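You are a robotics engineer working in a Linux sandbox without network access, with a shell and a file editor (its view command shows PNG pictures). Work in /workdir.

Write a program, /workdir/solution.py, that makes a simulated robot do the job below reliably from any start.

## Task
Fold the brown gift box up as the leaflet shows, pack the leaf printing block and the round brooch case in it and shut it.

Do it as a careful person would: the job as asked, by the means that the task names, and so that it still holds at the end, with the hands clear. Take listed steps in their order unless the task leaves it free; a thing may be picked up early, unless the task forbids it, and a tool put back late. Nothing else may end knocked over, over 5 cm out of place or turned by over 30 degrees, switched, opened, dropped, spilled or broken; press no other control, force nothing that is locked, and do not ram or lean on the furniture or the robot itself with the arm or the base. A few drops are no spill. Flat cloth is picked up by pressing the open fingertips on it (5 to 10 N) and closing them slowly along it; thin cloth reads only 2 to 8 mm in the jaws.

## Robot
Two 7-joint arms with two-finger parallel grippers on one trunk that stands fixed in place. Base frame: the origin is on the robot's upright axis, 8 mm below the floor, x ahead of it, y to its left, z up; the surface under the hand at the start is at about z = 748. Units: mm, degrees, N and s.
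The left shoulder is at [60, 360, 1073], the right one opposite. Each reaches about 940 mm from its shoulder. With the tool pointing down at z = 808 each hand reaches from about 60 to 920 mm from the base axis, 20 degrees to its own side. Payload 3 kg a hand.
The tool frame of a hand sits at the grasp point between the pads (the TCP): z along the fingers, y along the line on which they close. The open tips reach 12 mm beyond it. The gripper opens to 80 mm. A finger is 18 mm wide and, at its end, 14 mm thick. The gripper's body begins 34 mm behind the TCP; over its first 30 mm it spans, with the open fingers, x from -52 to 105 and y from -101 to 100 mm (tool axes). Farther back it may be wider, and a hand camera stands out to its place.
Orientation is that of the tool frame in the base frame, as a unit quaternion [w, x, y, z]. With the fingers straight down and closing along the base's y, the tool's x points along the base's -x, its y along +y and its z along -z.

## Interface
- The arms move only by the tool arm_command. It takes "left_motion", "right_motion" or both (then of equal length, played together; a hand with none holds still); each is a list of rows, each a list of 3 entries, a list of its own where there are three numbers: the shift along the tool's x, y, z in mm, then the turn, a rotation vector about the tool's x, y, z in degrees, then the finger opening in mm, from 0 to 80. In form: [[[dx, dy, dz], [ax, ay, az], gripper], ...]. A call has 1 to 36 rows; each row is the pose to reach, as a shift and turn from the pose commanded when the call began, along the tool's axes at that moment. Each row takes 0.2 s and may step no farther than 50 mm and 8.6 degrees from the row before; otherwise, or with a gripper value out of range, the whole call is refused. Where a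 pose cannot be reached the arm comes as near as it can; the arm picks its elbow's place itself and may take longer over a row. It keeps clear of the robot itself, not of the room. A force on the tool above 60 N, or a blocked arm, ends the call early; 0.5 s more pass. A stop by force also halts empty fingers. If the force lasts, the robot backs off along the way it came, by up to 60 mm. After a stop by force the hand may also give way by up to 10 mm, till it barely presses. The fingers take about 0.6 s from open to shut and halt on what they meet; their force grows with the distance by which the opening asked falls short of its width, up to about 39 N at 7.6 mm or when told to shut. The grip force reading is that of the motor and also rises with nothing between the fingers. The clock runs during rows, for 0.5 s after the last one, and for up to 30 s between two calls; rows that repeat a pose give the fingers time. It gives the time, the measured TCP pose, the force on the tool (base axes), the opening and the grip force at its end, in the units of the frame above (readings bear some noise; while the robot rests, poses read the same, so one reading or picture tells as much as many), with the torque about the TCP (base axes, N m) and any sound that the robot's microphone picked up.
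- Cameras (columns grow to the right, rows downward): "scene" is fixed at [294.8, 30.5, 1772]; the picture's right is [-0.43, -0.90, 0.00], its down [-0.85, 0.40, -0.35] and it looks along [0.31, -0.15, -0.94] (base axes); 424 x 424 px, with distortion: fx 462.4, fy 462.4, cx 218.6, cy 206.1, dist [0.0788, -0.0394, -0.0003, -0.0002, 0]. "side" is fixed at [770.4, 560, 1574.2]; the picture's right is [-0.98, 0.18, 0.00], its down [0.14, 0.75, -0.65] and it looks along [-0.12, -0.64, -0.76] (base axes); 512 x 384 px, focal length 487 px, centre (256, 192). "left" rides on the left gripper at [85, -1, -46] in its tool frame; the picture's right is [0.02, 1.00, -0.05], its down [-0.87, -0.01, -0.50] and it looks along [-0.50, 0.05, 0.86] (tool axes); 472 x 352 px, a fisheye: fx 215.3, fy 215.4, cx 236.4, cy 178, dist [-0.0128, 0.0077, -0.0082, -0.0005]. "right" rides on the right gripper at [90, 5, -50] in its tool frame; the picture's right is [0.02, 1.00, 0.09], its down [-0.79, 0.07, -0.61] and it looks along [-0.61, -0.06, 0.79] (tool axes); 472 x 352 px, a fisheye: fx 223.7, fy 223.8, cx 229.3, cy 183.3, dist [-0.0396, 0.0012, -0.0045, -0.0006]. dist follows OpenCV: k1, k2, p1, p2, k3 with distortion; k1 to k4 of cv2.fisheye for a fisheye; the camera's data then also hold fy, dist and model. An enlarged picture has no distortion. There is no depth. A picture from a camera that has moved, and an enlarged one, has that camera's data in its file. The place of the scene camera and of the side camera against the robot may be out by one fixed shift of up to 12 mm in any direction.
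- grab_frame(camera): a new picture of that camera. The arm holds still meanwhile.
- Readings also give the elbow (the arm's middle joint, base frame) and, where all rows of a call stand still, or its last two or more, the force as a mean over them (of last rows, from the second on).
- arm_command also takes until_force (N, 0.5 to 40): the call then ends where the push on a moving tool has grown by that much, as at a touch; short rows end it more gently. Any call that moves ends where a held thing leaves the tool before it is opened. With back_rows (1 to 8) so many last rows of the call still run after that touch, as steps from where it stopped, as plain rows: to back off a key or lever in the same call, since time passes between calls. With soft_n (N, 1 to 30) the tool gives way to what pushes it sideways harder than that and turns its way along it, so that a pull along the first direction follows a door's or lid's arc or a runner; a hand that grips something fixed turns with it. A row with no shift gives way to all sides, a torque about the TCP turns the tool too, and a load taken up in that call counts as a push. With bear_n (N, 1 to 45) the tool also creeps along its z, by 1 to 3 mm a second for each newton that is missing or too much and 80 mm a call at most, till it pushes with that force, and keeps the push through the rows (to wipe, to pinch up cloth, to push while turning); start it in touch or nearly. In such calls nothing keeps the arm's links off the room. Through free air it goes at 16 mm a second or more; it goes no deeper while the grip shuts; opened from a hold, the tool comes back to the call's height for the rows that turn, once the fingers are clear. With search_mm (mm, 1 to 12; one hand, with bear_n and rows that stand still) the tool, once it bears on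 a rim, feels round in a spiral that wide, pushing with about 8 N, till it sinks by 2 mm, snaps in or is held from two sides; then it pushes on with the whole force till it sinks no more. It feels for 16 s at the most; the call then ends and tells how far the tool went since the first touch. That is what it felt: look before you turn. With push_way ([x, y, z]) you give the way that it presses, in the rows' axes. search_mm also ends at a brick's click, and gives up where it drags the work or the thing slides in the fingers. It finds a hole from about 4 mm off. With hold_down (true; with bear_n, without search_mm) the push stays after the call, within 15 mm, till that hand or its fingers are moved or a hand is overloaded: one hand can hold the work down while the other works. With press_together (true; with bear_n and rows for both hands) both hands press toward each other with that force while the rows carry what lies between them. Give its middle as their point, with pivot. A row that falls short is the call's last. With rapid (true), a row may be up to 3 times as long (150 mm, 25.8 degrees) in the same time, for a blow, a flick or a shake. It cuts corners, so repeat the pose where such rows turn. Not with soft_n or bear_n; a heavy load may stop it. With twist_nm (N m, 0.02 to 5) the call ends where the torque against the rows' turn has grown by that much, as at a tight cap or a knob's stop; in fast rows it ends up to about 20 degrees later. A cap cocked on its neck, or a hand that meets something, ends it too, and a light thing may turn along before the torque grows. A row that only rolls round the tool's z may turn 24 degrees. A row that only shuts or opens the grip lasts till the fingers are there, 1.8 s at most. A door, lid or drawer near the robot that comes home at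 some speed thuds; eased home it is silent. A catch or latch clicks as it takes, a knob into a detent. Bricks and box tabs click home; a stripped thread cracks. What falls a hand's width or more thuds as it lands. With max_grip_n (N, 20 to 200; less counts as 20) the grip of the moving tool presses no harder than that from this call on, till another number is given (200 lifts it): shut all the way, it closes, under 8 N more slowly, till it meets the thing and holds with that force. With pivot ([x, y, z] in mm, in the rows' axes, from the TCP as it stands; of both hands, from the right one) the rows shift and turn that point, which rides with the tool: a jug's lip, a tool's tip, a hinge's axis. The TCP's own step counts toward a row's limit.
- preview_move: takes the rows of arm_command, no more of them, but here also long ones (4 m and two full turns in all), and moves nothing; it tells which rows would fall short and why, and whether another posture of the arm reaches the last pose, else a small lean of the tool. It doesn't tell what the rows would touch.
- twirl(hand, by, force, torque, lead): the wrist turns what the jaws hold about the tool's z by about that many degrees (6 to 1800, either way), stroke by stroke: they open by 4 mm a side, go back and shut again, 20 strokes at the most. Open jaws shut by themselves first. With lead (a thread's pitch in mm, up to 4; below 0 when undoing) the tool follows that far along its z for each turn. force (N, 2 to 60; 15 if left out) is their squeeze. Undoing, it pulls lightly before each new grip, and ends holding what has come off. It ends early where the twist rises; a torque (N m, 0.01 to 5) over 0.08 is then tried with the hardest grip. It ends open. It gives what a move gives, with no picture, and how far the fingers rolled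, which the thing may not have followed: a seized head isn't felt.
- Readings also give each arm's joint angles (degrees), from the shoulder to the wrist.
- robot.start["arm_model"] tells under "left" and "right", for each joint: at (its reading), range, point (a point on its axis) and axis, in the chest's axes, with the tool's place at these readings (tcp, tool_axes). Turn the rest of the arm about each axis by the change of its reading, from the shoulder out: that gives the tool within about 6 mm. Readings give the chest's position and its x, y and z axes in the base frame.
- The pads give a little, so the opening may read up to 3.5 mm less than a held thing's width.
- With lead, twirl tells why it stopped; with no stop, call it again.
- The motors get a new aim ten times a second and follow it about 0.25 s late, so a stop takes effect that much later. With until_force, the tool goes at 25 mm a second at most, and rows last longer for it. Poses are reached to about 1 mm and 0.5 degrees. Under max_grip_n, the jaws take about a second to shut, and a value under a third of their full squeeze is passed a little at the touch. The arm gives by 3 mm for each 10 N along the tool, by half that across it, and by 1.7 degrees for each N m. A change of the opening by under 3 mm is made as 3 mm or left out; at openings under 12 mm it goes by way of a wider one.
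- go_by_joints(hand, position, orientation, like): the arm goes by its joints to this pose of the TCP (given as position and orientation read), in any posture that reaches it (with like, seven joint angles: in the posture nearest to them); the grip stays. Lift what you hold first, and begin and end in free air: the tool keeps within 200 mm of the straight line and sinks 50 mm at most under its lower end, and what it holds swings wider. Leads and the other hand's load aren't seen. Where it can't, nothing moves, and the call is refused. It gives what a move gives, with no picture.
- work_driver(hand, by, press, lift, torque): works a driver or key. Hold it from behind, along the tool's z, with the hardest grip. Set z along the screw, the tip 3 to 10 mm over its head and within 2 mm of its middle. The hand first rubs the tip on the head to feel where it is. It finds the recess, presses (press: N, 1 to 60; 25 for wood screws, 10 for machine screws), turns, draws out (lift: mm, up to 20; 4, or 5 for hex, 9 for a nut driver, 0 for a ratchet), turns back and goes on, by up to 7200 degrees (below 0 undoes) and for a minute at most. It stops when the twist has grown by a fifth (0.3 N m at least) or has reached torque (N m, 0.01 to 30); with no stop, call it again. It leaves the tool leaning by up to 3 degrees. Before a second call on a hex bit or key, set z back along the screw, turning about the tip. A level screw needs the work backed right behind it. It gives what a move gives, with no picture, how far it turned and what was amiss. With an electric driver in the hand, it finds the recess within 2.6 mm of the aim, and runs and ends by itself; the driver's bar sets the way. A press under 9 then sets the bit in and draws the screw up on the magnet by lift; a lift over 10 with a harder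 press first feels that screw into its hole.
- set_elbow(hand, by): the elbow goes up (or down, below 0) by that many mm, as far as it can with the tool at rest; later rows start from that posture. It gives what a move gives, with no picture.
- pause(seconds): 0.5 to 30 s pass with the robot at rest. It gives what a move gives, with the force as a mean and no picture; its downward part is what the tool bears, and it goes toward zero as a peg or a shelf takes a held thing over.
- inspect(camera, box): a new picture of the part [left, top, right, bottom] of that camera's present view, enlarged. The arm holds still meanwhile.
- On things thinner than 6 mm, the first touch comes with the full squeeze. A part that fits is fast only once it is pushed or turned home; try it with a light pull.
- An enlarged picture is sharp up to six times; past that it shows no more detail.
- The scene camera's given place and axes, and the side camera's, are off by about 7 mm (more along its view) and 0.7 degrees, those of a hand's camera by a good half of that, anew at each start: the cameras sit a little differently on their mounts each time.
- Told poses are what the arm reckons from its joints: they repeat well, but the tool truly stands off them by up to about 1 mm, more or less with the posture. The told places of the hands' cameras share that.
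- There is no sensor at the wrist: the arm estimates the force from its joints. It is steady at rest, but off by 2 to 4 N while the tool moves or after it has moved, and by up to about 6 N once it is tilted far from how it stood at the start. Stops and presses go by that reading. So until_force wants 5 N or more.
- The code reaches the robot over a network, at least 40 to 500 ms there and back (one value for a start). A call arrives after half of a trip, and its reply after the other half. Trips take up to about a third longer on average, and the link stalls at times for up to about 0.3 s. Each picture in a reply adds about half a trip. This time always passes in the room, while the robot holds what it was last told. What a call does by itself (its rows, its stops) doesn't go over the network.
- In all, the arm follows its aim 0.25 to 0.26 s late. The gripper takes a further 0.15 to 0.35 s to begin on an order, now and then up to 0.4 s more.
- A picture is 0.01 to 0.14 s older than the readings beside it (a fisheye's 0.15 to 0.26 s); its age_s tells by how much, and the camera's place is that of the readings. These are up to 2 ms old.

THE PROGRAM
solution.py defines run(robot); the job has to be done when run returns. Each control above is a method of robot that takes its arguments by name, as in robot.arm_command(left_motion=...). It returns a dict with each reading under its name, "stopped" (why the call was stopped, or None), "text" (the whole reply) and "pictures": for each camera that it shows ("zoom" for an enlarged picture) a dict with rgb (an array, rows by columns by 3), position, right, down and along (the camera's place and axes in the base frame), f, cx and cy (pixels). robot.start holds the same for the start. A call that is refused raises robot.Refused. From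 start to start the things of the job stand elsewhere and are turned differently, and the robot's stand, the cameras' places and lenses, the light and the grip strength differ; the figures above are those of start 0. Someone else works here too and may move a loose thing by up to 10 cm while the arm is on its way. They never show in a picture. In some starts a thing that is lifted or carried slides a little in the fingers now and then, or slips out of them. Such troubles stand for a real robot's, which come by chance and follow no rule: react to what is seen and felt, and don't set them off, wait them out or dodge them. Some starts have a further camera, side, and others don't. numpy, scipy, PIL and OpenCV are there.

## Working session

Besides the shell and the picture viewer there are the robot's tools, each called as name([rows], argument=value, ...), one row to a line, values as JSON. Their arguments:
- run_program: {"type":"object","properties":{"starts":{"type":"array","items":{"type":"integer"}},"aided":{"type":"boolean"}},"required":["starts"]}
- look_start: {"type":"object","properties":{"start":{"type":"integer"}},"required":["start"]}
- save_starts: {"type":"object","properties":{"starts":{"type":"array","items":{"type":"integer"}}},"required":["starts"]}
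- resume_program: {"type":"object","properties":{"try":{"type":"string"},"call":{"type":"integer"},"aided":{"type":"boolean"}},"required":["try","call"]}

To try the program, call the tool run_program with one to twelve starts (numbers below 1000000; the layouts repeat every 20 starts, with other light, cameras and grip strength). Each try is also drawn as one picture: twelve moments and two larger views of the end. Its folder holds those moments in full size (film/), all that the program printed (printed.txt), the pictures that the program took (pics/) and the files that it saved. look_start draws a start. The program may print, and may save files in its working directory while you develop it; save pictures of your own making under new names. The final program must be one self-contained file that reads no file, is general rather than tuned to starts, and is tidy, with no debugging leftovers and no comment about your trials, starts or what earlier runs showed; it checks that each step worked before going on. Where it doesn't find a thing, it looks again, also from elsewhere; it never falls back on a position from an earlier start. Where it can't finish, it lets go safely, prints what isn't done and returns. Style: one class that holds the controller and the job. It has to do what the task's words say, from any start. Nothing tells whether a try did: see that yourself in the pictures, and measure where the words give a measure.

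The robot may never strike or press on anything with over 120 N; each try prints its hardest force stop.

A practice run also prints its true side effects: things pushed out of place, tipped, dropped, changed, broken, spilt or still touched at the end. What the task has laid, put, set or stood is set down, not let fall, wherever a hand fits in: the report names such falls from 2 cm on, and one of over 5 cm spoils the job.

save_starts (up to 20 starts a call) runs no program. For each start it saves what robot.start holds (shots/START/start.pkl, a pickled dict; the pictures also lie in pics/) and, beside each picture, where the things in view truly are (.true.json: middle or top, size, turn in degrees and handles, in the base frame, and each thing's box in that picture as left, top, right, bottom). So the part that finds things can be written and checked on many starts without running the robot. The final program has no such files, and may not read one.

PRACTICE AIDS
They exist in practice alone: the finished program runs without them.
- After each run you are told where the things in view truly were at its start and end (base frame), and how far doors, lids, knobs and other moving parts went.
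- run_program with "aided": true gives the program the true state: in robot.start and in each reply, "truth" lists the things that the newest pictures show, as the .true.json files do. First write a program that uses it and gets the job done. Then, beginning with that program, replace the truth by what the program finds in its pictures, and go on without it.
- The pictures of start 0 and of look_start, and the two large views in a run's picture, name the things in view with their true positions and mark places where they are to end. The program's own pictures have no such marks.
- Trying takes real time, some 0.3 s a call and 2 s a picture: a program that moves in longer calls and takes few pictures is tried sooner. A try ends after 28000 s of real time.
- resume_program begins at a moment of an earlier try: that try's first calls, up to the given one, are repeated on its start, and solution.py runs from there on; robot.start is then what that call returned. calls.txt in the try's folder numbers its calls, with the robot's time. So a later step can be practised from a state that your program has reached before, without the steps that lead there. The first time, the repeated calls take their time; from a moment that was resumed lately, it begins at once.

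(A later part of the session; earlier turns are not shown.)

View /tmp/ends_076.png

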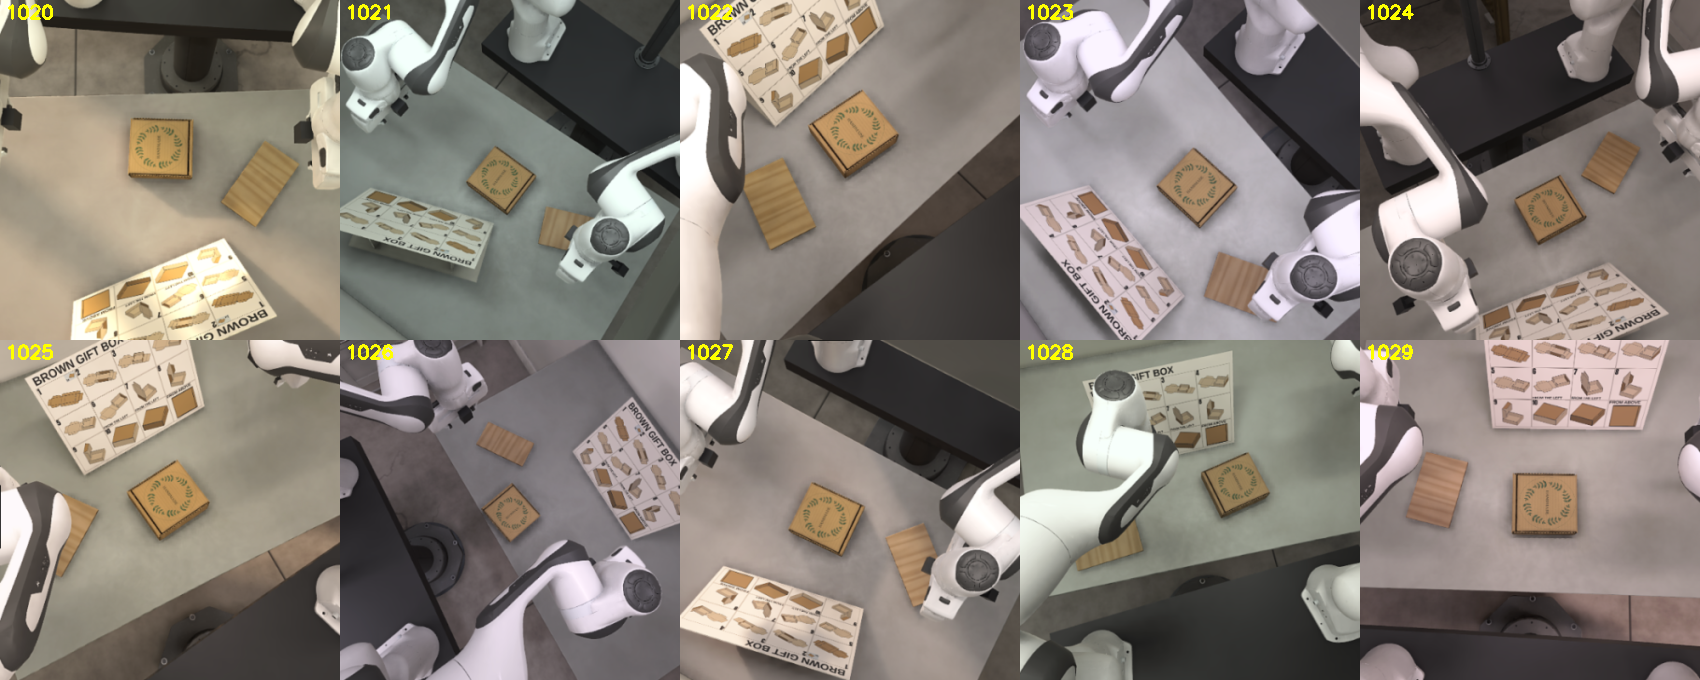

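```bash
cd /workdir && python3 - <<'E'
import cv2, numpy as np
rows=[]
for d,ns in (('075_start1016',(436,459,488)),('076_start1020',(427,454,482)),('076_start1021',(394,421,449)),('076_start1025',(422,450,477))):
    r=[]
    for n in ns:
        im=cv2.imread(f'runs/{d}/pics/{n}_left.png'); im=cv2.resize(im,(400,298),interpolation=cv2.INTER_AREA); cv2.putText(im,f'{d[-4:]} #{n}',(5,18),0,.6,(0,255,255),2); r.append(im)
    rows.append(np.hstack(r))
cv2.imwrite('/tmp/repicks.png',np.vstack(rows))
E
for s in 1020 1021 1025; do echo $s; tail -115 runs/076_start$s/calls.txt | awk '{printf "%s:%s(%.1f) ", $1, substr($4,1,1), $2-t; t=$2}' | cut -c1-1150; done
```

```text
1020
365:g(997.8) 366:a(3.6) 367:p(1.2) 368:g(0.2) 369:a(3.1) 370:p(1.2) 371:g(0.2) 372:a(4.7) 373:p(1.2) 374:g(0.3) 375:a(2.4) 376:a(3.7) 377:a(1.1) 378:a(1.7) 379:a(1.7) 380:p(1.7) 381:a(1.7) 382:a(2.0) 383:a(3.7) 384:p(1.2) 385:g(0.2) 386:a(3.6) 387:p(1.3) 388:g(0.2) 389:a(3.6) 390:p(1.2) 391:g(0.2) 392:a(3.7) 393:p(1.2) 394:g(0.2) 395:a(3.1) 396:p(1.2) 397:g(0.2) 398:a(4.7) 399:p(1.2) 400:g(0.2) 401:a(2.2) 402:a(3.7) 403:a(0.9) 404:a(1.8) 405:a(5.7) 406:a(4.4) 407:p(1.7) 408:a(1.7) 409:a(2.0) 410:a(4.3) 411:p(1.2) 412:g(0.2) 413:a(4.1) 414:p(1.3) 415:g(0.2) 416:a(3.6) 417:p(1.3) 418:g(0.2) 419:a(4.8) 420:p(1.3) 421:g(0.2) 422:a(3.1) 423:p(1.2) 424:g(0.2) 425:a(3.5) 426:p(1.2) 427:g(0.2) 428:a(1.7) 429:a(3.7) 430:a(0.9) 431:a(2.3) 432:a(7.1) 433:a(4.4) 434:p(1.7) 435:a(1.7) 436:a(1.9) 437:a(3.3) 438:p(1.3) 439:g(0.2) 440:a(4.1) 441:p(1.2) 442:g(0.2) 443:a(3.6) 444:p(1.2) 445:g(0.2) 446:a(3.7) 447:p(1.2) 448:g(0.2) 449:a(3.1) 450:p(1.2) 451:g(0.2) 452:a(4.1) 453:g(2.0) 454:g(1.5) 455:g(1.2) 456:a(2.8) 457:a(1.5) 458:a(4.3) 459:a(7.9) 460:a(1.3) 461:a(2.5) 462:a(3.7) 463:a(3.3) 464:a(1.5) 465:a(7.0) 466:a(4.1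) 467:a(1.7) 468:a(1.9) 469:
1021
334:a(917.5) 335:p(1.3) 336:g(0.3) 337:a(3.5) 338:p(1.3) 339:g(0.3) 340:a(3.3) 341:p(1.3) 342:g(0.3) 343:a(2.4) 344:a(3.6) 345:a(1.0) 346:a(1.9) 347:a(3.9) 348:p(1.9) 349:a(1.7) 350:a(2.1) 351:a(3.4) 352:p(1.3) 353:g(0.3) 354:a(3.8) 355:p(1.3) 356:g(0.3) 357:a(3.8) 358:p(1.3) 359:g(0.4) 360:a(4.0) 361:p(1.3) 362:g(0.3) 363:a(3.3) 364:p(1.3) 365:g(0.3) 366:a(4.4) 367:p(1.3) 368:g(0.3) 369:a(2.4) 370:a(3.7) 371:a(1.0) 372:a(2.3) 373:a(5.7) 374:a(4.5) 375:p(1.8) 376:a(1.8) 377:a(2.1) 378:a(4.4) 379:p(1.3) 380:g(0.3) 381:a(4.4) 382:p(1.3) 383:g(0.4) 384:a(3.7) 385:p(1.4) 386:g(0.3) 387:a(5.2) 388:p(1.3) 389:g(0.3) 390:a(3.2) 391:p(1.4) 392:g(0.3) 393:a(3.6) 394:p(1.3) 395:g(0.3) 396:a(1.8) 397:a(3.6) 398:a(1.1) 399:a(1.8) 400:a(7.6) 401:a(4.5) 402:p(1.8) 403:a(1.8) 404:a(2.1) 405:a(3.4) 406:p(1.3) 407:g(0.3) 408:a(4.5) 409:p(1.3) 410:g(0.3) 411:a(3.8) 412:p(1.3) 413:g(0.4) 414:a(3.8) 415:p(1.3) 416:g(0.3) 417:a(3.2) 418:p(1.3) 419:g(0.3) 420:a(4.2) 421:g(2.1) 422:g(1.7) 423:g(1.4) 424:g(1.3) 425:a(2.8) 426:a(1.6) 427:a(4.4) 428:a(8.1) 429:a(1.4) 430:a(2.6) 431:a(3.0) 432:a(3.4) 433:a(1.6) 434:a(7.0) 435:a(4.2) 436:a(1.8) 437:a(2.1) 438:
1025
360:g(904.1) 361:a(3.5) 362:p(1.2) 363:g(0.1) 364:a(2.9) 365:p(1.1) 366:g(0.2) 367:a(3.1) 368:p(1.1) 369:g(0.2) 370:a(2.1) 371:a(3.6) 372:a(0.8) 373:a(1.6) 374:a(6.4) 375:a(4.5) 376:p(1.6) 377:a(1.6) 378:a(1.9) 379:a(4.2) 380:p(1.1) 381:g(0.1) 382:a(4.2) 383:p(1.1) 384:g(0.2) 385:a(3.5) 386:p(1.1) 387:g(0.1) 388:a(5.1) 389:p(1.2) 390:g(0.1) 391:a(2.9) 392:p(1.1) 393:g(0.2) 394:a(3.3) 395:p(1.1) 396:g(0.2) 397:a(1.5) 398:a(3.5) 399:a(0.8) 400:a(2.1) 401:a(1.4) 402:p(1.7) 403:a(2.0) 404:a(1.8) 405:a(4.4) 406:p(1.1) 407:g(0.2) 408:a(4.1) 409:p(1.1) 410:g(0.2) 411:a(3.5) 412:p(1.1) 413:g(0.1) 414:a(5.2) 415:p(1.1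) 416:g(0.1) 417:a(3.0) 418:p(1.1) 419:g(0.1) 420:a(3.4) 421:p(1.1) 422:g(0.1) 423:a(1.5) 424:a(3.5) 425:a(0.9) 426:a(1.6) 427:a(7.8) 428:a(4.3) 429:p(1.6) 430:a(1.6) 431:a(1.9) 432:a(3.2) 433:p(1.1) 434:g(0.1) 435:a(4.2) 436:p(1.1) 437:g(0.1) 438:a(3.6) 439:p(1.1) 440:g(0.1) 441:a(3.6) 442:p(1.1) 443:g(0.1) 444:a(3.0) 445:p(1.1) 446:g(0.1) 447:a(4.0) 448:g(2.0) 449:g(1.6) 450:g(1.1) 451:a(2.7) 452:a(1.4) 453:a(4.2) 454:a(7.8) 455:a(1.4) 456:a(2.4) 457:a(2.8) 458:a(3.2) 459:a(1.5) 460:a(6.8) 461:a(4.0) 462:a(1.6) 463:a(1.8) 464:
```

View /tmp/repicks.png

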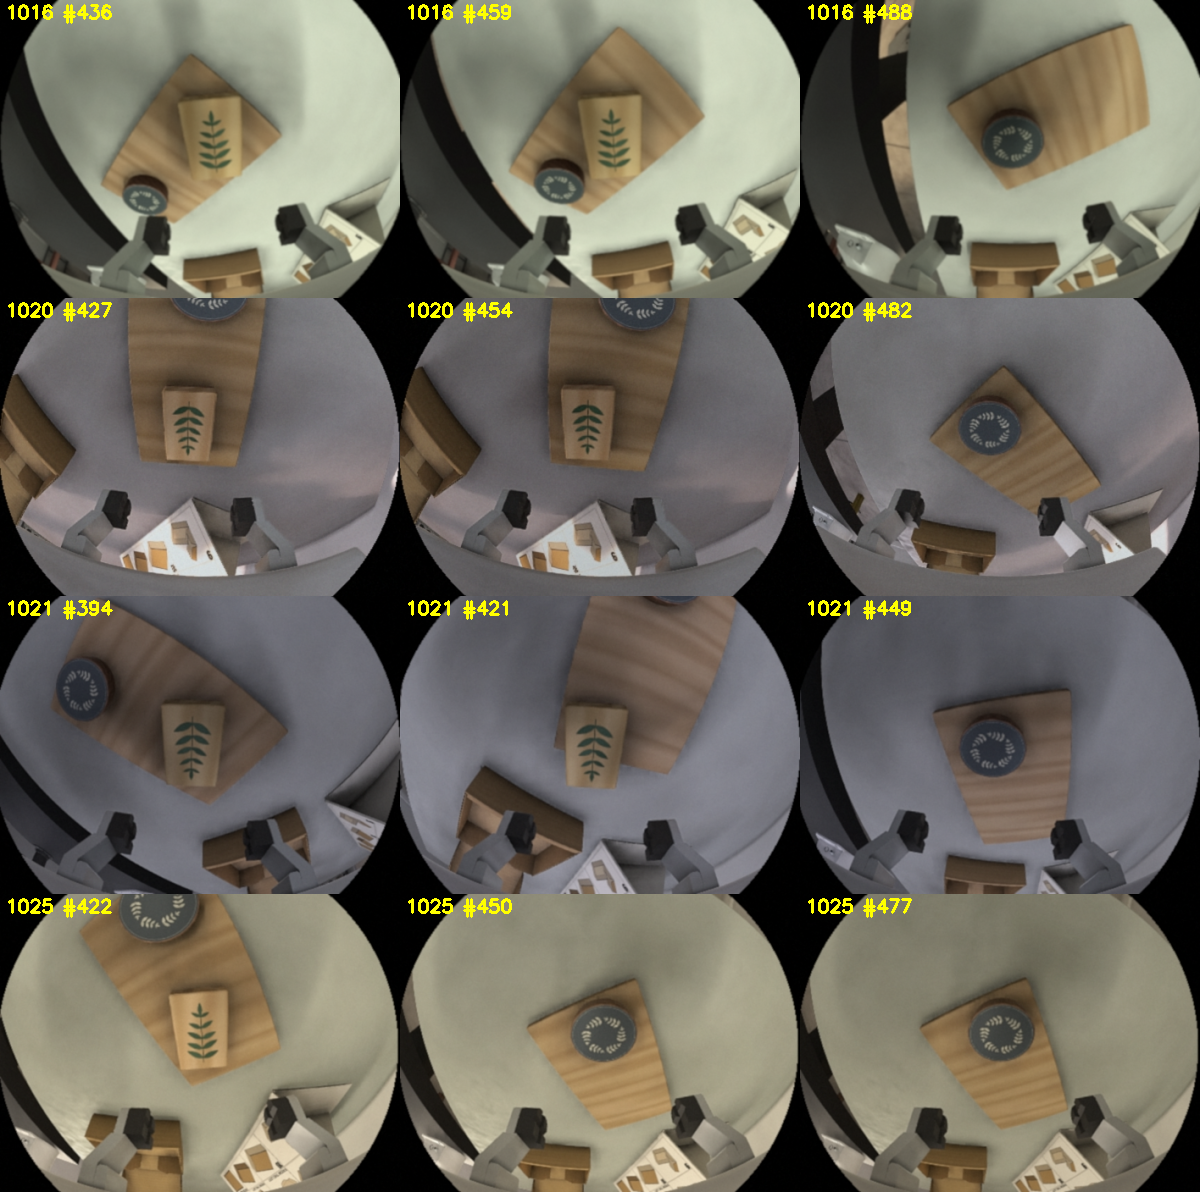

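```bash
cd /workdir && cmp solution.py runs/076_start1020/solution.py && echo "solution.py is the file that was tested"; grep -c 'print(' solution.py; grep -n '^class \|^def run' solution.py; for d in runs/062_start*; do echo "${d##*start} $(tail -1 $d/printed.txt | cut -c1-90)"; done
```

```text
solution.py is the file that was tested
3
174:class GiftBoxJob:
1314:def run(robot):
1000 The box is folded, packed and shut.
1001 The box is folded, packed and shut.
1002 The box is folded, packed and shut.
1003 The box is folded, packed and shut.
1004 Stopped: the ears are in the way of the inner wall. Not done: folding and locking the fron
1005 The box is folded, packed and shut.
1006 The box is folded, packed and shut.
1007 The box is folded, packed and shut.
1008 Stopped: a pose stays out of reach. Not done: folding and locking the front wall, folding 
1009 The box is folded, packed and shut.
```

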